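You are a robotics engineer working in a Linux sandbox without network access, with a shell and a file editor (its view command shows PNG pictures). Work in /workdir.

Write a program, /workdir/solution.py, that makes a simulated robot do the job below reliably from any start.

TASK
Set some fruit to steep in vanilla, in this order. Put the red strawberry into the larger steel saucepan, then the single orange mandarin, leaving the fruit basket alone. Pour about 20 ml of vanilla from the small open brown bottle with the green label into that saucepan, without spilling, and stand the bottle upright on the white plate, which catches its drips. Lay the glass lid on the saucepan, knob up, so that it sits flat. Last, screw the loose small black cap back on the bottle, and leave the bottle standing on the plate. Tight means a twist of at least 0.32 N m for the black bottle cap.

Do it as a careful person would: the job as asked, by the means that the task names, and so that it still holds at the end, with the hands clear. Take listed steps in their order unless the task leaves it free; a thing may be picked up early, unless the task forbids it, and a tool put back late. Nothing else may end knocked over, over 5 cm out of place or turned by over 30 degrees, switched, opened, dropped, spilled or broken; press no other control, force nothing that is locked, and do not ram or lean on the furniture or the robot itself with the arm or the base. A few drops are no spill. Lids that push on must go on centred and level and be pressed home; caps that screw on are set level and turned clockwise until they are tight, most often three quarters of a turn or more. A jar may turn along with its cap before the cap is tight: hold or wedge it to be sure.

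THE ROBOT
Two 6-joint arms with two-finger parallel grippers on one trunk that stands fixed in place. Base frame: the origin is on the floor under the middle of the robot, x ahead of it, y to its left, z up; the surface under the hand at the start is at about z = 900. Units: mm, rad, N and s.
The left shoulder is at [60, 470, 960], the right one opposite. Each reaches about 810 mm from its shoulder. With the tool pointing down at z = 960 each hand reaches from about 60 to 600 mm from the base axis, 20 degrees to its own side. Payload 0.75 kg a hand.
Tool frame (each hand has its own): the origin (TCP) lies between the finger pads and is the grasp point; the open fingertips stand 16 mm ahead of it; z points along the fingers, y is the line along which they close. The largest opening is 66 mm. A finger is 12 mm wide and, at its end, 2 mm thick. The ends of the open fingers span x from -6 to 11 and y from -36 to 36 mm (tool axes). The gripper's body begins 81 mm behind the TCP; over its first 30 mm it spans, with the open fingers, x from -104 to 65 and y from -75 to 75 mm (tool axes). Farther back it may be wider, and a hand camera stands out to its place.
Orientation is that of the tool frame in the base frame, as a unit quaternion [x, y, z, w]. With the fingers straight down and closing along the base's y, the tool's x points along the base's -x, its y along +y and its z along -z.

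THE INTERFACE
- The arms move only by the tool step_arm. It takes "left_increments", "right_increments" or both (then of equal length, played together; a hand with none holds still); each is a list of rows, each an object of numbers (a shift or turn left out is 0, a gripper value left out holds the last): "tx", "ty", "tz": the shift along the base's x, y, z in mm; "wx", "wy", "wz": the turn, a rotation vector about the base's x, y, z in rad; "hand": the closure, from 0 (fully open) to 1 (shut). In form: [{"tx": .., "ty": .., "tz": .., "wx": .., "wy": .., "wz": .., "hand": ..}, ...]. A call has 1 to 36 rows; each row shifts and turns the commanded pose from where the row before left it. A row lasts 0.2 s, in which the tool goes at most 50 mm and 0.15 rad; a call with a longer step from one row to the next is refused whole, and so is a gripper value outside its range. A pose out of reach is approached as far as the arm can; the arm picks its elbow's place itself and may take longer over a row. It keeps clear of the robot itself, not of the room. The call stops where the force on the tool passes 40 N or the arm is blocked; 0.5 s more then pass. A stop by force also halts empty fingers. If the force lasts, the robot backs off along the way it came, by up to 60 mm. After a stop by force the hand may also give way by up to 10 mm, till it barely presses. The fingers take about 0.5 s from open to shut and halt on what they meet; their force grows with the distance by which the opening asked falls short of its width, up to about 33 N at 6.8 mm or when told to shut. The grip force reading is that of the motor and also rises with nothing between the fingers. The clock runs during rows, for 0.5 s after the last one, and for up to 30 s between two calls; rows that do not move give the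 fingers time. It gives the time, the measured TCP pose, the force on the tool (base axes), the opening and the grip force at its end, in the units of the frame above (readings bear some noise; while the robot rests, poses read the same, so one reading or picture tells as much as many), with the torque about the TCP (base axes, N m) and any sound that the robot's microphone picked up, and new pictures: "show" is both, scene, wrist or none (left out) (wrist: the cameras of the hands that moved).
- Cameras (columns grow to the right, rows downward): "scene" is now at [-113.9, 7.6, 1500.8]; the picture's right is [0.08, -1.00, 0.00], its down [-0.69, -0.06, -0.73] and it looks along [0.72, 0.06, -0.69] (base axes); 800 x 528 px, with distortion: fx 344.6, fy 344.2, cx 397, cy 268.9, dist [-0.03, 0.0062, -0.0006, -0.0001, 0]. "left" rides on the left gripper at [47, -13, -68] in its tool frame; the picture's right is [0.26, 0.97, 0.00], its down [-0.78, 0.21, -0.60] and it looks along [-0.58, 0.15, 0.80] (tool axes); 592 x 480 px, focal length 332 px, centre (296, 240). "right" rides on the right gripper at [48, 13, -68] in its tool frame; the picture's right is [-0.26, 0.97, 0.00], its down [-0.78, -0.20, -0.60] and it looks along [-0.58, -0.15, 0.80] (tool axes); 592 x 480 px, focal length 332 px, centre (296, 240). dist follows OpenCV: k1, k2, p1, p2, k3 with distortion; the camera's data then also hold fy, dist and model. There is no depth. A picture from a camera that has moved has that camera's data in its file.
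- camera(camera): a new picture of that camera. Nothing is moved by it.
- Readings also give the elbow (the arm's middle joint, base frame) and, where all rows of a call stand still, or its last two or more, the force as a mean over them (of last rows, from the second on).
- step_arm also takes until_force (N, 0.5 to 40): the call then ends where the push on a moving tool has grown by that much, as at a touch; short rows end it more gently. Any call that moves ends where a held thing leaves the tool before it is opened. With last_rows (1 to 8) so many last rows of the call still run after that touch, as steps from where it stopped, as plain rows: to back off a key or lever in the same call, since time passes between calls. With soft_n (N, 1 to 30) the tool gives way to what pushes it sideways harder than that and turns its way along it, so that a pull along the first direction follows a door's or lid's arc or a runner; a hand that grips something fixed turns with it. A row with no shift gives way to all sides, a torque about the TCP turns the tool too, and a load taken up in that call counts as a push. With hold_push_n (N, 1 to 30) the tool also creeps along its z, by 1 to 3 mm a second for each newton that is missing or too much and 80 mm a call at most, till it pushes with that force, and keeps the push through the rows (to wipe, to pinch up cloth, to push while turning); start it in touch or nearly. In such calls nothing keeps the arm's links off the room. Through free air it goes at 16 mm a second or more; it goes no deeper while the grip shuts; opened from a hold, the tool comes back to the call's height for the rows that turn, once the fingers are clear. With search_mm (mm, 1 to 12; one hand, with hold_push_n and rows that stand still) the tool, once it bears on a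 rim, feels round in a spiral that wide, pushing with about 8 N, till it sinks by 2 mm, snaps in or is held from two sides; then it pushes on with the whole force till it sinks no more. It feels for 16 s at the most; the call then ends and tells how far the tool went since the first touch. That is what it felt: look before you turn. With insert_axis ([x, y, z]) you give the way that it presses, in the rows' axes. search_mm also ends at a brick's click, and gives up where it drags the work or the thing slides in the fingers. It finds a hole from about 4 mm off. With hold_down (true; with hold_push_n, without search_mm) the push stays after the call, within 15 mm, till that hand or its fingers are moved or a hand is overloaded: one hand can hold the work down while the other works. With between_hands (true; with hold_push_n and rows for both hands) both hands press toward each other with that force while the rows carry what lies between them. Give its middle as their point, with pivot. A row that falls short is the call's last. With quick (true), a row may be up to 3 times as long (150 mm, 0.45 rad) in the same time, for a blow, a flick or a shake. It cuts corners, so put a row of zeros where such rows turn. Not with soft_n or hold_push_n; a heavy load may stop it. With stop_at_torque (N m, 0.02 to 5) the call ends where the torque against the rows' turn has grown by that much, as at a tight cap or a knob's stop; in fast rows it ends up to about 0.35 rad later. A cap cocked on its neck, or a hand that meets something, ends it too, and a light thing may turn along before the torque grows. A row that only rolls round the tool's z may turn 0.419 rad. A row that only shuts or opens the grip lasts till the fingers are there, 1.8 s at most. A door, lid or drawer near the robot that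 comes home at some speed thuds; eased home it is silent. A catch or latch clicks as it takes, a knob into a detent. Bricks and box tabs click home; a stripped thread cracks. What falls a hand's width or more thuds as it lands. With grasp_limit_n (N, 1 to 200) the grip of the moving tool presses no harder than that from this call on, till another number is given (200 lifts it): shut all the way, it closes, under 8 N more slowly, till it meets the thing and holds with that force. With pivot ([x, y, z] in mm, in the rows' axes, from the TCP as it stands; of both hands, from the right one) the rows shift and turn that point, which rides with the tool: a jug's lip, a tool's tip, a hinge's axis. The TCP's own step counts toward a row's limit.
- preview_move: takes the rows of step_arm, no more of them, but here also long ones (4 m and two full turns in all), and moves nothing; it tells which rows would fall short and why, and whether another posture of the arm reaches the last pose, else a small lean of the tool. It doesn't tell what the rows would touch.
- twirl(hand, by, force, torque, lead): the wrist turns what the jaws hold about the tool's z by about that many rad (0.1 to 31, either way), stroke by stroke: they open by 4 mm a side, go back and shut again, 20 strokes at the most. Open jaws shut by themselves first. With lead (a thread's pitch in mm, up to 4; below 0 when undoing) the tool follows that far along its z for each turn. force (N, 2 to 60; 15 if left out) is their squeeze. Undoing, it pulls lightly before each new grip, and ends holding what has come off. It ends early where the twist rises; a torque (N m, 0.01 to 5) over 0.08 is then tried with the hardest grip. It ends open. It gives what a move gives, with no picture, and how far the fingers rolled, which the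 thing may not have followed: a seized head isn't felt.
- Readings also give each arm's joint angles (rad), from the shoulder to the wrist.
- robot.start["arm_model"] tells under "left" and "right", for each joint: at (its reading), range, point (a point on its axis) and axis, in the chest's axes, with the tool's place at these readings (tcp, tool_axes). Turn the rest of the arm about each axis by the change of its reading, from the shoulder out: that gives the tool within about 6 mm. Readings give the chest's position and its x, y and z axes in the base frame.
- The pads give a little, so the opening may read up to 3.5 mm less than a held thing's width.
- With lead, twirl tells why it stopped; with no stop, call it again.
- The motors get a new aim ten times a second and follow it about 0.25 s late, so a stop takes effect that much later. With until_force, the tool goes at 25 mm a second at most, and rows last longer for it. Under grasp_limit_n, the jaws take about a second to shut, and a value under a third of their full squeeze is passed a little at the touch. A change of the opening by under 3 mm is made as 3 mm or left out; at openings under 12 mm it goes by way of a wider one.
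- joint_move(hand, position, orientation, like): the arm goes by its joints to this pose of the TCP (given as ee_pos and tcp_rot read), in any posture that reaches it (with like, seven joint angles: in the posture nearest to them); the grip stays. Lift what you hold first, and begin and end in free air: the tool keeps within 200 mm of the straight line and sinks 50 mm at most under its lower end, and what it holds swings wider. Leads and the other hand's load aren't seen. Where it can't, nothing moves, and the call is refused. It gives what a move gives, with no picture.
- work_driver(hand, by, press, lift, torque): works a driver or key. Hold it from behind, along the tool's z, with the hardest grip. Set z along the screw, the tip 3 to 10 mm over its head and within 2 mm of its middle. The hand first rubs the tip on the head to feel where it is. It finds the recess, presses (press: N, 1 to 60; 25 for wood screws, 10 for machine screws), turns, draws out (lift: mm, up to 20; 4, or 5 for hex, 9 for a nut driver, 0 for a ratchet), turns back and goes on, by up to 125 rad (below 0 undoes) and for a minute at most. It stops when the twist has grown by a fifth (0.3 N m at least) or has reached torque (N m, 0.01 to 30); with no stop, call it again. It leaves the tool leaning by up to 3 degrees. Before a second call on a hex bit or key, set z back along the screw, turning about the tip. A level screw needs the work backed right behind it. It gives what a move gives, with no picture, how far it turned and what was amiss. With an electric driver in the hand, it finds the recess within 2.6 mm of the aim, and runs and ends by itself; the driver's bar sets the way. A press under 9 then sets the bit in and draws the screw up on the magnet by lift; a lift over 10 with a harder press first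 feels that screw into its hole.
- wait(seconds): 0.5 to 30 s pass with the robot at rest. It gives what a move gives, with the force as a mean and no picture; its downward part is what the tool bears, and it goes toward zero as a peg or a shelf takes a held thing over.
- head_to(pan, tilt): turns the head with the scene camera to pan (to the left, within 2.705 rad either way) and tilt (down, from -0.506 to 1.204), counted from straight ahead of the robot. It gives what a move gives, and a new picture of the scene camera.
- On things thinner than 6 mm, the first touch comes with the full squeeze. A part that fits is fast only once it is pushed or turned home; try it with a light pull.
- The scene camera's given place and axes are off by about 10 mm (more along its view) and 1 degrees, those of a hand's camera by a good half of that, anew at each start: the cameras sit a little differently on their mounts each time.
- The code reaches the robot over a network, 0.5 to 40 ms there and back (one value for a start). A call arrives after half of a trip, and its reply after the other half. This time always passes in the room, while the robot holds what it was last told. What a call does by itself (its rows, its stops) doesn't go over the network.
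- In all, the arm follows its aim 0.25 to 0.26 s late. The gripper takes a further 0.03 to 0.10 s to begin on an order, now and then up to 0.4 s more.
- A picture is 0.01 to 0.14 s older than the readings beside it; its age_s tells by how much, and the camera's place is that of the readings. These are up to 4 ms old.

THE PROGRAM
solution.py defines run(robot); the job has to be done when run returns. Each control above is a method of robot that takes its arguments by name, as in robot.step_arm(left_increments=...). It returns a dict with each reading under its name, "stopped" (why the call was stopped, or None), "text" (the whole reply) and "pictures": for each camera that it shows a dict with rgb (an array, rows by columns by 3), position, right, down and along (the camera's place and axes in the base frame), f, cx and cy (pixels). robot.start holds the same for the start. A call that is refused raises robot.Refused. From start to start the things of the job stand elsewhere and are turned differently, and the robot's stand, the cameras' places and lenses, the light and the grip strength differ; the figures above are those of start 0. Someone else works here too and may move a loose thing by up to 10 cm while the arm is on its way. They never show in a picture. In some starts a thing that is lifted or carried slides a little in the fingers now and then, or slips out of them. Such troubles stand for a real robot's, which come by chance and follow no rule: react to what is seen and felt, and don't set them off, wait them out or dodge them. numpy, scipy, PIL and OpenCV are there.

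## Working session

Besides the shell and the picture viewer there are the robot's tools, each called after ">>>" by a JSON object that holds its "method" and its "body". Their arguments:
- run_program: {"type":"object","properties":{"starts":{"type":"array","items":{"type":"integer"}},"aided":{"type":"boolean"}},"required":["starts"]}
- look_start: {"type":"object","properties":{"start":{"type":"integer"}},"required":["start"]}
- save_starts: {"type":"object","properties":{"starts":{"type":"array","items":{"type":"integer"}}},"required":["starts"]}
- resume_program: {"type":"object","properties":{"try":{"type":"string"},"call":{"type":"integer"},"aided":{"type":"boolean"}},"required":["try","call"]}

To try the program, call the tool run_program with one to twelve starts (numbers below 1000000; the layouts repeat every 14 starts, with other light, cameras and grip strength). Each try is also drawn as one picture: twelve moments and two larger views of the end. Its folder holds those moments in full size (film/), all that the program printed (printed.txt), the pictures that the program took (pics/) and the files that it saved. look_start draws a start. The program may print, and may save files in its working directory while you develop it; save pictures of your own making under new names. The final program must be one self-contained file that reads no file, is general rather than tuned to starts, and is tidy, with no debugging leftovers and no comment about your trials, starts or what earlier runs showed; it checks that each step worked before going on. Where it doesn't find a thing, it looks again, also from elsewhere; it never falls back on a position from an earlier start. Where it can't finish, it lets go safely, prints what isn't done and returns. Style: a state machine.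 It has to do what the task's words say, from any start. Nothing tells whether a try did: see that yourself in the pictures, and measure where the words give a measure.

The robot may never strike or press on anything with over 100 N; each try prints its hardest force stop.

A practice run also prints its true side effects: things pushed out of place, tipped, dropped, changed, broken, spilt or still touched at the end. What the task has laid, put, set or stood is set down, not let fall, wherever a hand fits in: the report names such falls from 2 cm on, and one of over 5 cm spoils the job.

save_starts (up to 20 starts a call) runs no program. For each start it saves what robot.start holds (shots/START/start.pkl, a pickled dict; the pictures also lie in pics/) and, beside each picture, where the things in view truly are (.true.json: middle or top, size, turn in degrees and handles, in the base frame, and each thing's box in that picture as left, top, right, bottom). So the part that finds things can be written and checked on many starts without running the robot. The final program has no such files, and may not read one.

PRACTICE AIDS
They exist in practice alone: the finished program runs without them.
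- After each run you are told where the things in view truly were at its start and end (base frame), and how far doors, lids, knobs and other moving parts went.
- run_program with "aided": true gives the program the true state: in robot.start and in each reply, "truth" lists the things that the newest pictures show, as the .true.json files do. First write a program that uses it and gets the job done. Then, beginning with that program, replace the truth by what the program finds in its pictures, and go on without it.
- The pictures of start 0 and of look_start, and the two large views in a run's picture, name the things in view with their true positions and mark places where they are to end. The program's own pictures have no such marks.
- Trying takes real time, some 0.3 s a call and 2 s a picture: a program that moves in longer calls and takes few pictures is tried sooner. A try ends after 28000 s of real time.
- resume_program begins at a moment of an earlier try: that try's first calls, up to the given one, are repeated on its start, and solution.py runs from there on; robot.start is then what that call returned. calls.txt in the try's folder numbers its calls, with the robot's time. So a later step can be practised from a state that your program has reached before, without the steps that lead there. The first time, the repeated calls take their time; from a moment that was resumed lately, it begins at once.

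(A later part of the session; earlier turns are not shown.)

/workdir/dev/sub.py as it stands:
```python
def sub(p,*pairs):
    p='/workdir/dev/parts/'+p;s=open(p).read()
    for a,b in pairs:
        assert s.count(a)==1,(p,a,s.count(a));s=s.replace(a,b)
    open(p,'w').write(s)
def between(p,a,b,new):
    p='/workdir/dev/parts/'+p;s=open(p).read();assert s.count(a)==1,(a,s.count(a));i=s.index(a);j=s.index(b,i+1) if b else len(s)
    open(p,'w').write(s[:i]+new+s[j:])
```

```bash
cd /workdir; ls dev dev/parts; wc -l dev/parts/*
```

```text
dev:
an.sh
an1.py
an2.py
an3.py
devkit.py
e10.py
e11.py
e12.py
e13.py
e14.py
e15.py
e16.py
e17.py
e18.py
e19.py
e2.py
e20.py
e21.py
e22.py
e23.py
e24.py
e25.py
e26.py
e27.py
e28.py
e29.py
e3.py
e4.py
e5.py
e6.py
e7.py
e8.py
e9.py
ed.sh
exp.sh
fing.pkl
fing.py
kin0.py
lg.sh
lib.py
mont.py
offl.py
parts
sub.py
t1.py
t10.py
t11.py
t12.py
t13.py
t14.py
t15.py
t16.py
t17.py
t18.py
t19.py
t2.py
t20.py
t21.py
t22.py
t23.py
t24.py
t25.py
t26.py
t27.py
t28.py
t29.py
t3.py
t4.py
t40.py
t41.py
t42.py
t43.py
t44.py
t45.py
t46.py
t47.py
t48.py
t49.py
t5.py
t50.py
t6.py
t60.py
t61.py
t62.py
t63.py
t64.py
t65.py
t66.py
t7.py
t8.py
t8b.py
t9.py
v.py

dev/parts:
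10_geometry.py
20_pictures.py
30_map.py
40_things.py
45_room.py
50_arms.py
55_plans.py
57_gauge.py
60_job.py
65_states.py
   152 dev/parts/10_geometry.py
   145 dev/parts/20_pictures.py
   173 dev/parts/30_map.py
   354 dev/parts/40_things.py
   120 dev/parts/45_room.py
   268 dev/parts/50_arms.py
   330 dev/parts/55_plans.py
    41 dev/parts/57_gauge.py
   314 dev/parts/60_job.py
   621 dev/parts/65_states.py
  2518 total
```

```bash
cd /workdir/dev; cat parts/57_gauge.py; cat devkit.py; cat exp.sh; cat ed.sh
```

```text
# ----------------------------------------------------------------------------------------------
# Measuring the vanilla: from its first drops on, the bottle gives an even amount for each degree
# ----------------------------------------------------------------------------------------------

WANTED_ML = 20.0
ML_PER_DEGREE = 4.5
DRY_TILT, LAST_TILT, TILT_STEP = 77.0, 100.0, 0.4     # degrees
FIRST_STAINS, FIRST_ML = 40.0, 3.7    # when so many square mm are stained, so much is on its way
SURE_STAINS = 200.0
WET_SHARE, HALF_SHARE = 0.06, 0.2     # less of the floor stained: next to nothing, or half at most, has come


class Lookout:
    """Compares pictures of a resting camera with some of the dry pan."""

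    def __init__(self, dry_pictures, pan):
        self.dry = dry_pictures[0]
        self.before = np.min([self.lightness(picture) for picture in dry_pictures], 0)
        opening = pan + PAN_HEIGHT * UP + (PAN_INSIDE - 6) * radials(FULL_CIRCLE)
        self.inside = self.dry.clear & ~self.dry.hiding(opening).clear
        floor = pan + PAN_FLOOR * UP + (PAN_INSIDE - 2) * radials(FULL_CIRCLE)
        self.floor = ~(self.dry.hiding(floor).clear | coloured(self.dry, "red") | coloured(self.dry, "orange"))
        self.pixel_area = (np.linalg.norm(self.dry.pose.p - pan) / self.dry.f) ** 2

    @staticmethod
    def lightness(picture):
        return np.log(cv2.GaussianBlur(picture.grey, (0, 0), 0.7) + 12)

    def bare_floor(self):
        """The area of the pan's floor that is in view."""
        return self.pixel_area * max(np.sum(self.floor & self.inside), 1)

    def stains(self, picture, in_front):
        """The area of the new dark spots in the pan, beside what the clouds of points in front hide."""
        self.inside &= cv2.erode(self.dry.hiding(*in_front).clear.astype(np.uint8), np.ones((15, 15))) > 0
        now = self.lightness(picture)
        shade = cv2.blur((self.before - now) * self.inside, (31, 31))
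        darker = cv2.erode(self.before, np.ones((3, 3))) - now - np.maximum(shade, 0)
        return self.pixel_area * np.sum(darker[self.inside] > 0.2)
import pickle, os, time, traceback
np.set_printoptions(precision=1,suppress=True,linewidth=200)
TN={'pan':'saucepan','plate':'side plate','lid':'saucepan lid','strawberry':'strawberry','mandarin':'mandarin','bottle':'vanilla extract bottle','cap':'black bottle cap'}
LOG=[];G={}
def log(*a): LOG.append('[%d %.0f] '%(G['spy'].n,G['spy'].last.get('time',0))+' '.join(str(x) for x in a))
def say(*a): log(*a);print(LOG[-1])
class Spy:
    def __init__(s,robot): s.robot=robot;s.start=s.last=robot.start;s.Refused=robot.Refused;s.truth={};s.fruit={};s.n=0;s.note(robot.start);s.notes=[];G['spy']=s;s.npic=0
    def note(s,r):
        for t in r.get('truth',[]) or []:
            o=s.truth.get(t['name'])
            if o and t['name'] in TN.values() and t['name'] not in G['job'].stowed and np.linalg.norm(np.array(o['centre'])-t['centre'])>3 and t['name'] not in [TN.get(a.load) for a in G['job'].arms.values()]: log('TRUTH moved',t['name'],o['centre'],t['centre'],t.get('tilt'),'tcp',[a.pose.p for a in G['job'].arms.values()])
            if t['name'] in('strawberry','mandarin') and 'job' in G and 'poured' in G['job'].done:
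                o=s.fruit.get(t['name'])
                if o is None or r.get('time',0)-o[0]>8: log('FRUIT',t['name'],t['centre'],t.get('tilt'),t.get('yaw'),'real/sim %.1f'%(sum(n[1] for n in s.notes[-10:])/max(s.notes[-1][2]-s.notes[-10][2],1) if len(s.notes)>10 and s.notes[-1][2] and s.notes[-10][2] else 0));s.fruit[t['name']]=(r.get('time',0),)
            s.truth[t['name']]=t
    def __getattr__(s,name):
        def f(**k):
            t0=time.time();r=getattr(s.robot,name)(**k);s.notes.append((name,time.time()-t0,r.get('time')));s.n+=1
            if 'time' in r: s.last=r
            s.note(r)
            if r.get('stopped'): log('STOP',r['stopped'][:95],'spans',[round(span(h,a.pose)) for h,a in G['job'].arms.items()])
            for l in r['text'].split('\n'):
                if 'sound' in l or 'heard' in l: say(l)
            if name=='twirl' or 'search_mm' in k: log(name,' | '.join(l for l in r['text'].split('\n') if not l.startswith(('left_','right_','chest','head','time'))))
            return r
        return f
KEEP=[]
def keep(tag,*x): KEEP.append((tag,)+x);return x[0]
def tr(name):
    t=G['spy'].truth.get(TN[name]);return t and (t['centre'],t.get('tilt'))+((t.get('yaw'),) if name=='pan' else ())
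def err(a,b): e=a.step_to(b);return '%s %s'%(e[:3],np.degrees(e[3:]))
def rel(hand=None):
    spy=G['spy']
    if not spy.truth: return ''
    spy.camera(camera=hand or [a.hand for a in G['job'].arms.values() if a.load=='cap'][0]);c,b=spy.truth[TN['cap']],spy.truth[TN['bottle']]
    return 'cap-bottle %s tilts %s %s yaws %s %s b %s'%(np.array(c['centre'])-b['centre'],c.get('tilt'),b.get('tilt'),c['yaw'],b['yaw'],b['centre'])
def note(tag,*a):
    if tag=='fit': log('    fit',a[0],a[1],a[2].p,'%.2f %.2f'%a[3:])
    elif tag=='sight':
        log('  sight',a[0],a[2],'truth',tr(a[0]),[getattr(p,'matches',0)*(1 if p.located else -1) for p in a[1]][:2])
        if len(a[1])==1: keep('sight',a[1][0],a[0],a[2],G['spy'].n)
    elif tag=='settled': log('  settled',a[0].hand,err(a[0].pose,a[1]),a[2])
    elif tag=='hold': log('  hold',a[0].load,'w%.1f'%a[0].opening,err(a[0].held,a[2]),'%.2f %.2f'%a[3:],a[1].located,tr(a[0].load));keep('hold',a[1],a[0].load,a[0].mount,a[2],G['spy'].n)
    elif tag=='took': log('  took',a[1],a[0].hand,'w%.1f'%a[0].opening,'tilt %.0f'%np.degrees(angle_between(a[2].down.R[:,2],-UP)),err(a[0].pose,a[2].down))
    elif tag=='lowered': log('  lowered',a[0].load,err(a[0].pose,a[1].down))
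    elif tag=='descended': log('  descended fall %.0f'%a[1].fall,err(a[0].pose,a[1].poses[-1]))
    elif tag=='survey':
        for p in a[0]: keep('survey',p)
    elif tag=='glance':
        log('  glance',a[0],a[1],a[2],'%.2f'%a[3])
    elif tag=='align': log('  align',a[1],a[2].located,err(Pose(a[3]),a[4]),'%.2f %.2f'%a[5:],tr(a[1]));keep('fit',a[2],a[1],a[4],G['spy'].n)
    elif tag=='lid': log('  lid seen',a[1].p-a[2],np.degrees(rotvec(rot(np.cross(UP,a[1].R[:,2])))),'%.2f %.2f'%a[3:],tr('lid'));keep('fit',a[0],'lid',a[1],G['spy'].n)
    elif tag=='mouth':
        log('  mouth',a[2].p,a[2].p-a[1].p,'%.2f %.2f'%a[3:],tr('bottle'))
        for p in a[0]: keep('fit',p,'mouth' if G['job'].capper.load else 'capped',a[2],G['spy'].n)
    elif tag=='dry':
        for p in a[0]: keep('dry',p,a[1],G['spy'].n)
    elif tag=='drew': log('  drew w%.1f'%a[0].opening,err(a[0].pose,a[1].down))
    elif tag=='pouring': log('  pouring tilt %.1f stains %.0f'%a[1:3],tr('bottle'));keep('pour',a[0],a[1],a[3],G['spy'].n)
    elif tag=='seating': log('  seating',a[0],rel())
    elif tag=='stroke': log('  stroke q5 %.2f w %.1f twist %.2f -> %.2f'%(a[0].joints[5],a[0].opening,a[1],a[0].twist),rel(a[0].hand),bool(a[2]))
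    elif tag=='state':
        log('STATE',a[0]);save_state(G['job'],a[0])
        if a[0] in G['until'] or a[0]=='recover' and G.get('strict'): raise Halt
    elif tag=='trouble': log('TROUBLE',*a)
    elif tag=='keep': keep(*a,G['spy'].n)
    else: log(' ',tag,*a)
def pack(x):
    if isinstance(x,Picture): return {**x.__dict__,'grey':None,'tones':{},'pose':(x.pose.p,x.pose.R),'clear':np.packbits(x.clear)}
    return (x.p,x.R) if isinstance(x,Pose) else x
def dump():
    pickle.dump([tuple(pack(x) for x in k) for k in KEEP],open('keep.pkl','wb'))
    open('log.txt','w').write('\n'.join(LOG)+'\n')
def freeze(x):
    if isinstance(x,(Pose,Speckles,CounterMap,Room)): return ('@',type(x).__name__,freeze(x.__dict__))
    return {k:freeze(v) for k,v in x.items()} if isinstance(x,dict) else x
def thaw(x):
    if isinstance(x,tuple) and len(x)==3 and isinstance(x[0],str) and x[0]=='@':
        c=globals()[x[1]];o=c.__new__(c);o.__dict__.update(thaw(x[2]));return o
    return {k:thaw(v) for k,v in x.items()} if isinstance(x,dict) else x
def save_state(job,state):
    if job.rig.map is None: return
    if not G.get('mapsaved'): G['mapsaved']=1;pickle.dump(freeze(job.rig.map),open('map.pkl','wb'))
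    pickle.dump(freeze({'job':{k:v for k,v in job.__dict__.items() if k not in('rig','arms','capper')},'capper':job.capper and job.capper.hand,'readings':{k:v for k,v in job.rig.readings.items() if k not in('pictures','truth')},'arms':{h:{k:v for k,v in a.__dict__.items() if k!='rig'} for h,a in job.arms.items()}}),open('state_%d.pkl'%G['spy'].n,'wb'))
def load_state(job,run,n):
    d=thaw(pickle.load(open('/workdir/runs/%s/state_%d.pkl'%(run,n),'rb')));job.__dict__.update(d['job']);job.rig.map=thaw(pickle.load(open('/workdir/runs/%s/map.pkl'%run,'rb')))
    job.rig.readings={**d['readings'],**job.rig.readings};G['spy'].n=n
    for h,a in job.arms.items(): a.__dict__.update(d['arms'][h])
    job.capper=job.arms.get(d.get('capper'))
class Halt(Exception): pass
def states(job,until=(),hook=None):
    G['until'],G['hook']=until,hook
    try: job.work()
    except Halt: log('END')
def run(robot):
    spy=Spy(robot);G['job']=job=Job(spy)
    try: body(job,spy)
    except Exception: say(traceback.format_exc()[-900:])
    finally:
        dump();print('sim %.0f s, real %.0f s'%(spy.last.get('time',0),sum(n[1] for n in spy.notes)))
#!/bin/bash
cd /workdir/dev; cat parts/[1-6]*.py devkit.py $1 > ../solution.py
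#!/bin/bash
python -c "
import sys;sys.path.insert(0,'/workdir/dev')
from sub import *
exec(sys.stdin.read())"
```

```bash
cd /workdir/dev; cat parts/65_states.py | head -330
```

```text
# ----------------------------------------------------------------------------------------------
# The job as a state machine
# ----------------------------------------------------------------------------------------------

LOW_FALL = 20.0
MOST_PULLS = 5
ATTEMPTS, MOST_STEPS = 5, 90
POUR_RISE = 15.0        # how much higher the hand is while the bottle's foot swings over the rim
STROKE, MOST_STROKES = 1.2, 14
LEAST_TURN = 2.0        # a cap that binds sooner is cocked
BINDING_TWIST = 0.2
FIRM_TWIST = 0.52       # N m as read: the asked 0.32, the wrist's own friction and a margin
# The mouth's frame is turned so that the capping hand's bulk lies over the holding hand's wrist.
MOUTH = Pose(BOTTLE_HEIGHT * UP, rot_z(np.pi))
ROLL = np.array([0, 0, 0, 0, 0, 1.0])
STEPS = {"poured": "pour the vanilla", "stood": "stand the bottle on the plate",
         "covered": "lay the lid on the saucepan", "tight": "screw the cap on", "left": "leave the bottle on the plate"}


class Job(Worker):
    """Each state does one step, checks it and names the next state."""

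    def __init__(self, robot):
        super().__init__(robot)
        self.fruit = ["strawberry", "mandarin"]     # what has yet to go into the pan
        self.pan_home = None                        # where the pan stood at first
        self.pulls, self.pan_touched = 0, False
        self.planned_fall = 0.0
        self.onset = None                           # the bottle's tilt at which the vanilla began to run
        self.poured = 0.0                           # ml
        self.done = set()                           # of "calibrated", "seated" and the STEPS
        self.capper = None                          # the arm that has taken the cap
        self.cap_seat = None                        # the cap's pose, while the fingers are round it on the neck
        self.turned = 0.0                           # how far it has been turned there
        self.misses = 0                             # how often in a row the fingers have missed it there
        self.side = 1                               # to which side the pouring hand is turned
        self.failures = {}

    def next_state(self):
        """The state that carries on from what is done and what the hands hold."""
        loads = self.loads()
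        if not self.room.places:
            return "survey" if "calibrated" in self.done else "calibrate"
        if self.pan_touched or not loads and self.drawing():
            return "draw_pan"
        if self.fruit:
            return "lower_fruit" if self.fruit[0] in loads else "take_fruit"
        if "stood" not in self.done:
            return "take_bottle" if "bottle" not in loads else "stand_bottle" if "poured" in self.done else "pour"
        if "covered" not in self.done:
            return "lay_lid" if "lid" in loads else "take_lid"
        if "tight" in self.done:
            return "leave_bottle" if "bottle" in loads else "done" if "left" in self.done else "inspect"
        if "cap" not in loads and "seated" not in self.done:
            return "take_cap"
        if "bottle" not in loads:
            return "hold_bottle"
        return "seat_cap" if "cap" in loads else "return_to_cap" if self.cap_seat is None else "tighten_cap"

    def calibrate(self):
        turn = (0.35, 0.55, 0.2, 0.7, 0.45)[self.failures.get("calibrate", 0)]
        for hand, arm in self.arms.items():
            arm.swing(polar_pose(hand, turn * INWARD[hand], 380, 1220, 1.25))
            pictures = []
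            for opening in (MAX_OPENING, 46, 26):
                arm.grip(opening)
                pictures.append(arm.picture())
                pictures[-1].clear[:] = True
            arm.grip(MAX_OPENING)
            arm.mount = calibrate_mount(hand, pictures)
        self.done.add("calibrated")

    def survey(self):
        pictures = self.sweep(HANDS, Arm.picture, 1130 + 15 * self.failures.get("survey", 0))
        self.rig.map = CounterMap(pictures)
        pictures = [picture for picture in pictures if picture.located]
        self.rig.map.rescale(pictures, true_scale(pictures))
        note("survey", pictures)
        missing = [name for name in KINDS if self.sight(name, pictures) is None]
        if missing:
            self.room.places.clear()
            raise Trouble("not found: " + ", ".join(missing))
        self.pan_home = self.room.places["pan"]
        self.align_head()

    # ---- the fruit

    def drawing(self):
        """How to draw the pan nearer, if that is worth doing for what is still to go into it or onto it."""
        if self.pulls >= MOST_PULLS or "covered" in self.done or self.room.in_pan(self.room.places["lid"]):
            return None
        astray = self.pulls and flat_distance(self.room.places["pan"], self.pan_home) > PAN_LEEWAY + 4
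        return plan_drawing(self.room, self.pan_home, -np.inf if astray else 10 if self.fruit else 55)

    def draw_pan(self):
        """Draws the pan a little nearer by its rim; the state's next turn sees where it has got to."""
        self.seek("pan")
        self.pan_touched = False
        self.glance()
        drawing = self.drawing()
        if drawing is None:
            return
        hand, goal = drawing
        self.pulls += 1
        stance = plan_rim_pinch(self.room, hand, goal)
        if stance is None:
            raise Trouble("the pan's rim is out of reach")
        self.pan_touched = True
        stance = self.pinch("pan", stance)
        self.arms[hand].line(stance.at(goal).down, 25)
        note("drew", self.arms[hand], stance.at(goal))
        self.let_go(self.arms[hand])

    def take_fruit(self):
        name, room = self.fruit[0], self.room
        if room.in_pan(self.seek(name)):
            return self.next_fruit()
        self.glance()
        if self.drawing():
            return
        falls = {}
        for hand in HANDS:
            descent = plan_descent(room, hand, name, GRIPS[name].hold(0).place(GRIPS[name].height * UP))
            if descent:
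                falls[hand] = max(descent.fall, LOW_FALL)
        if not falls:
            raise Trouble("the pan is out of reach")
        hands = [hand for hand in falls if falls[hand] < min(falls.values()) + 4]
        grasps = list(filter(None, (plan_grasp(room, hand, name) for hand in hands)))
        if not grasps:
            return self.hand_over(name, hands[0])
        self.planned_fall = min(falls.values())
        self.take(name, min(grasps, key=lambda grasp: grasp.cost))

    def review_pan(self, arm, state):
        """Glances at the pan before the arm takes its load there; after a failure, looks more closely."""
        if self.failures.get(state):
            self.step_aside(arm)
            self.seek("pan", OTHER[arm.hand])
            self.alone(arm.hand)
        self.glance()
        return self.room.places["pan"]

    def lower_fruit(self):
        name, room = self.fruit[0], self.room
        arm = self.holder(name)
        self.review_pan(arm, "lower_fruit")
        centre = arm.held.place(GRIPS[name].height * UP)
        for _ in range(2):
            descent = plan_descent(room, arm.hand, name, centre)
            if descent is None or descent.fall > self.planned_fall + 15:
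                self.set_down(arm)
                raise Trouble("the pan has moved out of this hand's reach")
            self.travel(arm, descent.poses[0])
            self.feel_hold(arm)
            pan = room.places["pan"]
            if flat_distance(self.align(arm, "pan"), pan) < 1.5:
                break
        arm.settle(descent.poses[0], within=2)
        arm.move(arm.through(descent.poses[1:], 50))
        arm.settle(descent.poses[-1], within=3, tries=2)
        note("descended", arm, descent)
        arm.load = None
        arm.grip(min(arm.opening + 12, MAX_OPENING))
        arm.move(arm.through(descent.poses[-2::-1], 70))
        room.places[name] = at_height(descent.poses[-1].place(centre), pan[2] + PAN_FLOOR)
        if not room.in_pan(self.seek(name, arm.hand)):
            raise Trouble(f"the {name} is not in the pan")
        self.next_fruit()

    def next_fruit(self):
        self.stowed.add(self.fruit.pop(0))
        self.failures.clear()

    # ---- the vanilla

    def take_bottle(self):
        room, options = self.room, []
        self.seek("bottle")
        self.glance()
        held = GRIPS["bottle"].hold(GRIPS["bottle"].tilts[0])
        for hand in HANDS:
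            for side in (-1, 1):
                pouring = plan_pouring(room, hand, held, side)
                if pouring is not None:
                    like = forearm_roll(hand, pouring.upright)
                    grasp = plan_grasp(room, hand, "bottle", like)
                    options.append((pouring.cost + (grasp.cost if grasp else 10), hand, side, like, grasp))
        note("pour options", [(round(o[0], 1), o[1], o[2], round(o[3], 1)) for o in options])
        if not options:
            raise Trouble("the pan is out of reach")
        _, hand, self.side, like, grasp = min(options, key=lambda option: option[0])
        if grasp is None:
            return self.hand_over("bottle", hand, like)
        self.take("bottle", grasp)

    def pour(self):
        arm, room = self.holder("bottle"), self.room
        watcher = self.arms[OTHER[arm.hand]]
        self.check_hold(arm)
        if arm.held.local(GRIPS["bottle"].pinch)[2] > GRIPS["bottle"].height + 6:
            self.set_down(arm)
            raise Trouble("the bottle has slid down in the fingers")
        pan, held = self.review_pan(arm, "pour"), arm.held
        pouring = plan_pouring(room, arm.hand, held, self.side)
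        if pouring is None:
            self.set_down(arm)
            raise Trouble("the pan has moved out of this hand's reach")
        self.alone(arm.hand)
        self.travel(arm, pouring.pose(0, POUR_RISE))
        swept = np.vstack([arm.bulk()] + [pose.place(arm.skin()) for pose in pouring.poses()])
        floor = np.vstack([pouring.splash, pan + PAN_FLOOR * UP + 60 * radials(FULL_CIRCLE[::6])])
        self.travel(watcher, plan_watch(watcher.hand, pan, floor, swept, pouring.poses()[-2].place(arm.skin())))
        self.confirm_pan(watcher, pan)
        self.check_hold(arm)
        if np.linalg.norm(arm.held.p - held.p) > 5:
            raise Trouble("the bottle has slid in the fingers")
        arm.line(pouring.pose(1.0, POUR_RISE), 70)
        arm.line(pouring.pose(1.0), 40)
        arm.settle(pouring.pose(1.0), within=4)
        self.dose(arm, watcher, pouring.way)
        self.tip(arm, pouring.way, 55, 60)
        self.rig.call("wait", seconds=1.5)
        arm.line(pouring.pose(1.0, POUR_RISE), 40)
        self.tip(arm, pouring.way, 0, 30)
        note("keep", "after", watcher.picture())

    def confirm_pan(self, watcher, planned):
        pan = self.sight("pan", [self.view(watcher)])
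        if pan is None or flat_distance(pan, planned) > 12:
            raise Trouble("the pan has moved")
        return pan

    def tip(self, arm, way, degrees, speed):
        """Rolls the wrist alone till the bottle is tilted so far, at so many degrees a second."""
        rolls = way * np.linspace(-2.2, 1.8, 101)
        tilts = np.degrees([bottle_tilt(rolled(arm.pose, roll), arm.held) for roll in rolls])
        rising = slice(tilts.argmin(), tilts.argmin() + 55)
        roll = np.interp(degrees, tilts[rising], rolls[rising])
        shares = eased(int(np.degrees(abs(roll)) / (0.2 * speed)) + 1)
        arm.move(arm.joints + np.outer(shares * roll, ROLL))

    def dose(self, arm, watcher, way):
        """Tips the bottle on in small steps till drops show in the pan, and then by the wanted amount."""
        def tilt():
            return np.degrees(bottle_tilt(arm.pose, arm.held))

        def stains():
            self.feel_hold(arm)
            bottle = (arm.pose @ arm.held).place(load_skin("bottle"))
            picture = watcher.picture()
            area = lookout.stains(picture, np.split(bottle, 2) + arm.parts()[:4])
            note("pouring", picture, tilt(), area, np.split(bottle, 2) + arm.parts()[:4])
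            return area

        def run_out():
            last = self.onset + (WANTED_ML - FIRST_ML) / ML_PER_DEGREE
            for _ in range(8):
                if tilt() > last - 0.15:
                    break
                arm.roll(way * np.radians(max(0.8 * (last - tilt()), 0.2)), int(3 * (last - tilt())) + 1)
            self.rig.call("wait", seconds=4)

        self.tip(arm, way, DRY_TILT - 5, 18)
        dry = [self.view(watcher)]
        for _ in range(2):
            arm.roll(way * np.radians(DRY_TILT - tilt()) * len(dry) / 2, 3)
            dry.append(watcher.picture())
        lookout, seen = Lookout(dry, self.room.places["pan"]), []
        note("dry", dry, self.room.places["pan"])
        while self.onset is None:
            if tilt() > LAST_TILT or len(seen) > 2 * (LAST_TILT - DRY_TILT) / TILT_STEP:
                raise Trouble("no vanilla comes from the bottle")
            arm.roll(way * np.radians(TILT_STEP))
            seen.append((tilt(), stains()))
            if seen[-1][1] > SURE_STAINS:
                self.onset = next(angle for angle, area in seen[-4:] if area > FIRST_STAINS)
        run_out()
        share = stains() / lookout.bare_floor() if seen else 1.0
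        if share < WET_SHARE:
            self.onset = None
            raise Trouble("too little vanilla shows in the pan")
        if share < HALF_SHARE:
            self.onset += WANTED_ML / 2 / ML_PER_DEGREE
            run_out()
        note("share", share)
        self.poured = FIRST_ML + ML_PER_DEGREE * (tilt() - self.onset)
        self.done.add("poured")

    def stand_bottle(self):
        arm = self.holder("bottle")
        self.seek("plate", OTHER[arm.hand])
        self.sight("cap", [self.view(self.arms[OTHER[arm.hand]])])
        self.alone(arm.hand)
        self.glance()
        stance = plan_standing(self.room, arm.hand, arm.held, arm.joints[3])
        if stance is None:
            raise Trouble("there is no room for the bottle on the plate")
        self.put(arm, stance)
        if not self.room.on_plate(self.room.places["bottle"]):
            raise Trouble("the bottle does not stand on the plate")
        self.done.add("stood")

    # ---- the lid

    def take_lid(self):
        room, options = self.room, []
        self.seek("lid")
        self.glance()
        for hand in HANDS:
            for tilt in GRIPS["lid"].tilts:
                held = GRIPS["lid"].hold(tilt)
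                laying = plan_stance(with_thing(room, "pan", None), hand, "lid", room.places["pan"] + LID_SEAT * UP, held)
                grasp = laying and plan_stance(room, hand, "lid", room.places["lid"], held,
                                               forearm_roll(hand, laying.down))
                if grasp:
                    options.append((grasp.cost + laying.cost + 1.5 * tilt, grasp))
        if not options:
            raise Trouble("the lid is out of reach")
        self.take("lid", min(options, key=lambda option: option[0])[1])

    def lay_lid(self):
        arm, room = self.holder("lid"), self.room
        watcher = self.arms[OTHER[arm.hand]]
        seat = self.review_pan(arm, "lay_lid") + LID_SEAT * UP
        stance = plan_stance(with_thing(room, "pan", None), arm.hand, "lid", seat, arm.held, arm.joints[3])
        if stance is None:
            self.set_down(arm)
```

```bash
cd /workdir/dev; cat parts/65_states.py | tail -n +331
```

```text
            raise Trouble("the pan has moved out of this hand's reach")
        if (bearing(arm.hand, arm.pose.p) - bearing(arm.hand, seat)) * INWARD[arm.hand] > -0.12:
            self.step_aside(arm)
        hand_points = hand_skin(arm.hand, MAX_OPENING)
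        swept = np.vstack([pose.place(hand_points) for pose in (stance.down, stance.up, stance.back)]
                          + [forearm_skin(arm.hand, arm.solve(stance.up))])
        ring = stance.place + LID_RIM * radials(FULL_CIRCLE) + LID_RIM_HEIGHT * UP
        self.travel(watcher, plan_watch(watcher.hand, room.places["pan"], ring, swept, stance.down.place(hand_points)))
        stance = stance.at(self.confirm_pan(watcher, room.places["pan"]) + LID_SEAT * UP)
        self.travel(arm, stance.up)
        for _ in range(3):
            self.hover_lid(arm, watcher, stance)
            arm.line(stance.down.shifted(-2 * UP), 20)
            note("lowered", arm, stance)
            if self.lid_sits(self.watch_lid(watcher, arm.pose @ arm.held, arm.wobble(stance.place))):
                break
        self.let_go(arm)
        lid = self.watch_lid(watcher, Pose(stance.place), np.diag([4, 4, 2, 0.03, 0.03, 0]))
        room.places["lid"] = lid.p
        if not self.lid_sits(lid):
            raise Trouble("the lid does not sit flat")
        self.stowed |= {"lid", "pan"}
        self.done.add("covered")

    def watch_lid(self, watcher, guess, basis):
        picture = self.view(watcher)
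        lid, support, visible = fit_outline([picture], lid_outline, guess, basis)
        note("lid", picture, lid, self.room.places["pan"], support, visible)
        if not picture.located or support < 0.45 or visible < 0.2:
            raise Trouble("the lid is not to be seen over the pan")
        return lid

    def hover_lid(self, arm, watcher, stance):
        """Brings the lid just over the rim, and centres it by what the other hand sees."""
        near = leaned_out(arm.hand, stance.down.shifted(11 * UP))
        for _ in range(5):
            self.feel_hold(arm)
            lid = self.watch_lid(watcher, arm.pose @ arm.held, arm.wobble(stance.place))
            arm.believe(lid @ arm.held.inverse())
            if flat_distance(lid.p, stance.place) < 1.0 and 7 < lid.p[2] - stance.place[2] < 15:
                return
            arm.line(near, 30)
            arm.settle(near, within=0.7, along=UP, point=arm.held.p)

    def lid_sits(self, lid):
        pan = self.room.places["pan"]
        return flat_distance(lid.p, pan) < 3 and lid.p[2] < pan[2] + LID_SEAT + 2

    # ---- the cap

    def take_cap(self):
        room, options = self.room, []
        self.seek("cap")
        self.glance()
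        for hand in HANDS:
            grasp = plan_grasp(room, hand, "cap")
            if grasp is not None:
                options.append((grasp.cost + 10 * capping_place(room, hand)[1], grasp))
        if not options:
            self.done.discard("stood")
            raise Trouble("the bottle leaves no room to take the cap")
        self.capper = self.arms[self.take("cap", min(options, key=lambda option: option[0])[1]).hand]

    def hold_bottle(self):
        room, holder = self.room, self.arms[OTHER[self.capper.hand]]
        aside = np.array([420, room.places["plate"][1] - 260 * INWARD[self.capper.hand], COUNTER + 75])
        waiting = Pose(aside, tool_axes(bearing(self.capper.hand, aside), 0))
        self.travel(self.capper, leaned_out(self.capper.hand, waiting))
        self.seek("plate", holder.hand)
        self.seek("bottle", holder.hand)
        bottle, _ = capping_place(room, self.capper.hand)
        stance = plan_stance(with_thing(room, "cap", None), holder.hand, "bottle", room.places["bottle"],
                             STEADYING, onward=[bottle.p, room.places["plate"] + PLATE_FLOOR * UP])
        if stance is None:
            raise Trouble("the bottle is out of reach")
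        self.take("bottle", stance, lift=False)

    def facing(self, holder):
        """The turn of the held bottle about the upright."""
        axes = (holder.pose @ holder.held).R
        return Pose(R=rot_z(np.arctan2(axes[1, 0], axes[0, 0])))

    def shift_bottle(self, arm, bottle):
        """Moves the held bottle to another place and lean on the plate, barely lifting it."""
        goal = bottle @ self.facing(arm) @ arm.held.inverse()
        lift = 5 if self.room.on_plate(self.room.places["bottle"]) else 35
        if np.linalg.norm(goal.p - arm.pose.p) > 4:
            arm.move(arm.through([arm.pose.shifted(lift * UP), goal.shifted(lift * UP)], 40))
            arm.settle(goal.shifted(3 * UP), within=2, along=UP)
        arm.line(goal.shifted(-4 * UP), 15)
        note("shifted", (arm.pose @ arm.held).p, bottle.p)
        self.room.places["bottle"] = at_height((arm.pose @ arm.held).p, bottle.p[2])

    def find_mouth(self, outline):
        """Brings the bottle within the capping hand's reach, which then looks twice at its mouth."""
        capper, holder, pictures = self.capper, self.holder("bottle"), []
        mouth = self.facing(holder) @ MOUTH
        tools = mouth @ Pose(10 * UP) @ capper.held.inverse(), mouth @ TWISTING.inverse()
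        self.shift_bottle(holder, capping_place(self.room, capper.hand, tools)[0])
        guess = holder.pose @ holder.held @ MOUTH
        for side in (-18, 18):
            self.travel(capper, leaned_out(capper.hand, guess @ Pose([14, side, 30]) @ capper.held.inverse()), 80)
            pictures.append(capper.look())
            if capper.load:
                self.feel_hold(capper)
                pictures[-1] = pictures[-1].hiding((capper.pose @ capper.held).place(1.05 * load_skin("cap")))
        pictures = [picture for picture in pictures if picture.located]
        mouth, support, visible = fit_outline(pictures, outline, guess, np.diag([4, 4, 1, 0, 0, 0])[:, :3], 0.3)
        note("mouth", pictures, guess, mouth, support, visible)
        if visible < 0.5 or capper.load and support < 0.35:
            raise Trouble("the bottle's mouth is not to be seen")
        return mouth

    def seat_cap(self):
        capper, mouth = self.capper, self.find_mouth(mouth_outline)
        self.check_hold(capper)
        axis = mouth.R[:, 2]

        def tool(height):
            return mouth @ Pose(height * UP) @ capper.held.inverse()
        capper.line(tool(10), 40)
        capper.settle(tool(5), within=1.0, along=axis, point=capper.held.p)
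        capper.look()
        capper.settle(tool(4), within=0.6, along=axis, point=capper.held.p)
        for _ in range(4):
            capper.line(tool(-CAP_SEAT - 4), 15)
            self.feel_hold(capper)
            capper.look()
            depth = -mouth.local((capper.pose @ capper.held).p)[2]
            note("seating", mouth.local((capper.pose @ capper.held).p))
            if depth > CAP_SEAT - 1.5:
                break
        else:
            raise Trouble("the cap does not go onto the neck")
        capper.load = None
        capper.grip(GRIPS["cap"].width + 10)
        self.cap_seat, self.turned = mouth @ Pose(-min(depth, CAP_SEAT + 2) * UP), 0.0
        self.done.add("seated")

    def return_to_cap(self):
        """Brings the fingers back round the cap, after they have lost it on the neck."""
        capper = self.capper
        capper.held = TWISTING
        capper.grip(MAX_OPENING)
        seat = self.find_mouth(capped_outline) @ Pose(-(CAP_SEAT + 2) * UP)
        for height in (15, 0):
            tool = seat @ Pose(height * UP) @ TWISTING.inverse()
            capper.line(leaned_out(capper.hand, tool), 40)
        capper.settle(tool, within=1.2, point=TWISTING.p)
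        self.cap_seat = seat

    def feel_cap(self):
        """A cap that the fingers miss again and again is no longer on the neck."""
        if abs(self.capper.opening - GRIPS["cap"].width) < 2.5:
            self.misses = 0
            return
        self.cap_seat, self.misses = None, self.misses + 1
        if self.misses > 2:
            self.done.discard("seated")
        raise Trouble("the fingers have lost the cap")

    def stroke(self, way, held):
        """Takes the cap anew and turns it, pressing lightly. Tells whether it may have bound."""
        capper, start = self.capper, rolled(self.cap_seat @ held.inverse(), -way * STROKE / 2)
        capper.grip(GRIPS["cap"].width + 10, rows=1)
        capper.line(start, 300)
        capper.settle(start, within=1.2, point=held.p, tries=2)
        capper.grip(0, rows=1)
        self.feel_cap()
        first = capper.joints
        pressed = capper.solve(capper.pose.shifted(-1.5 * (way > 0) * self.cap_seat.R[:, 2]))
        stopped = capper.play(pressed + np.outer(np.linspace(0, way * STROKE, 16), ROLL),
                              stop_at_torque=BINDING_TWIST if way > 0 else 1.0)
        note("stroke", capper, 0, stopped)
        self.turned += capper.joints[5] - first[5]
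        self.feel_cap()
        return bool(stopped) or capper.twist > BINDING_TWIST

    def wrench(self, twist):
        """Turns the cap on by small steps; tells whether it takes this twist."""
        for _ in range(14):
            self.capper.play([self.capper.joints + 0.02 * ROLL], still=3)
            note("stroke", self.capper, 0, None)
            self.feel_cap()
            if self.capper.twist > twist:
                return True
        return False

    def tighten_cap(self):
        for _ in range(MOST_STROKES):
            self.feel_hold(self.holder("bottle"))
            if not self.stroke(1, TWISTING):
                continue
            if self.turned > LEAST_TURN and self.wrench(FIRM_TWIST):
                return self.done.add("tight")
            if self.turned <= LEAST_TURN and self.wrench(BINDING_TWIST + 0.1):
                break
        held = GRIPS["cap"].hold(0)
        for _ in range(min(int(self.turned / STROKE) + 1, 5)):
            self.stroke(-1, held)
        self.capper.load, self.capper.held, self.cap_seat = "cap", held, None
        self.done.discard("seated")
        raise Trouble("the cap does not run on its thread")

    def leave_bottle(self):
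        holder = self.holder("bottle")
        self.rise(self.arms[OTHER[holder.hand]])
        self.alone(holder.hand)
        self.shift_bottle(holder, Pose(self.room.places["plate"] + PLATE_FLOOR * UP))
        self.let_go(holder)

    def inspect(self):
        if not self.room.on_plate(self.seek("bottle")):
            self.done.discard("stood")
            raise Trouble("the bottle does not stand on the plate")
        self.done.add("left")

    # ---- when a step has not worked

    def recover(self):
        """Brings the hands into free air, without what has slipped from them."""
        for arm in self.arms.values():
            if arm.load and not self.still_holds(arm):
                below = (arm.pose @ arm.held).p
                self.room.places[arm.load] = at_height(below, self.room.floor(arm.load, below))
                arm.load = None
        capping = "stood" in self.done and ("cap" in self.loads() or self.cap_seat is not None)
        for arm in sorted(self.arms.values(), key=lambda arm: -arm.pose.p[2]):
            if arm.load == "bottle" and "stood" not in self.done:
                self.tip(arm, 1, 0, 45)
            elif arm.load == "bottle":
                if not capping:
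                    self.leave_bottle()
                continue
            self.rise(arm)

    def set_down(self, arm):
        """Stands the load where it came from, or else on a free spot."""
        name, room = arm.load, self.room
        spots = [spot for spot in (room.places[name], *room.free_spots(name))
                 if room.is_free(name, spot) and (name == "cap" or name in FRUIT or not room.on_plate(spot))]
        stance = next(filter(None, (plan_stance(room, arm.hand, name, spot, arm.held, arm.joints[3])
                                    for spot in spots)), None)
        if stance is None:
            raise Trouble(f"there is no place to set the {name} down")
        self.alone(arm.hand)
        self.lower(arm, stance)
        self.let_go(arm)

    def clear_hands(self):
        """Sets down what is held, the bottle first, and takes the hands out of the way."""
        arms = sorted(self.arms.values(), key=lambda arm: -arm.pose.p[2])
        moves = [lambda arm=arm: self.travel(arm, self.rest_pose(arm.hand)) for arm in arms if arm.load != "bottle"]
        for arm in sorted(arms, key=lambda arm: arm.load != "bottle"):
            if arm.load:
                standing = arm.load == "bottle" and "stood" in self.done
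                moves += [self.leave_bottle if standing else lambda arm=arm: self.set_down(arm),
                          lambda arm=arm: self.travel(arm, self.rest_pose(arm.hand))]
        for move in moves:
            try:
                move()
            except Trouble as trouble:
                print(f"While clearing the hands: {trouble}.")

    def left_undone(self):
        return ([f"put the {name} into the saucepan" for name in self.fruit]
                + [text for step, text in STEPS.items() if step not in self.done])

    def work(self):
        state = self.next_state()
        for _ in range(MOST_STEPS):
            note("state", state)
            try:
                getattr(self, state)()
                state = self.next_state()
            except (Trouble, np.linalg.LinAlgError, cv2.error) as trouble:
                print(f"{state}: {trouble}")
                note("trouble", state, trouble)
                self.failures[state] = self.failures.get(state, 0) + 1
                if self.failures[state] > ATTEMPTS:
                    break
                state = "recover"
            if state == "done":
                break
        self.clear_hands()
        undone = self.left_undone()
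        print("Not done: " + "; ".join(undone) + "." if undone else f"Done, with about {self.poured:.0f} ml poured.")


def run(robot):
    Job(robot).work()
```

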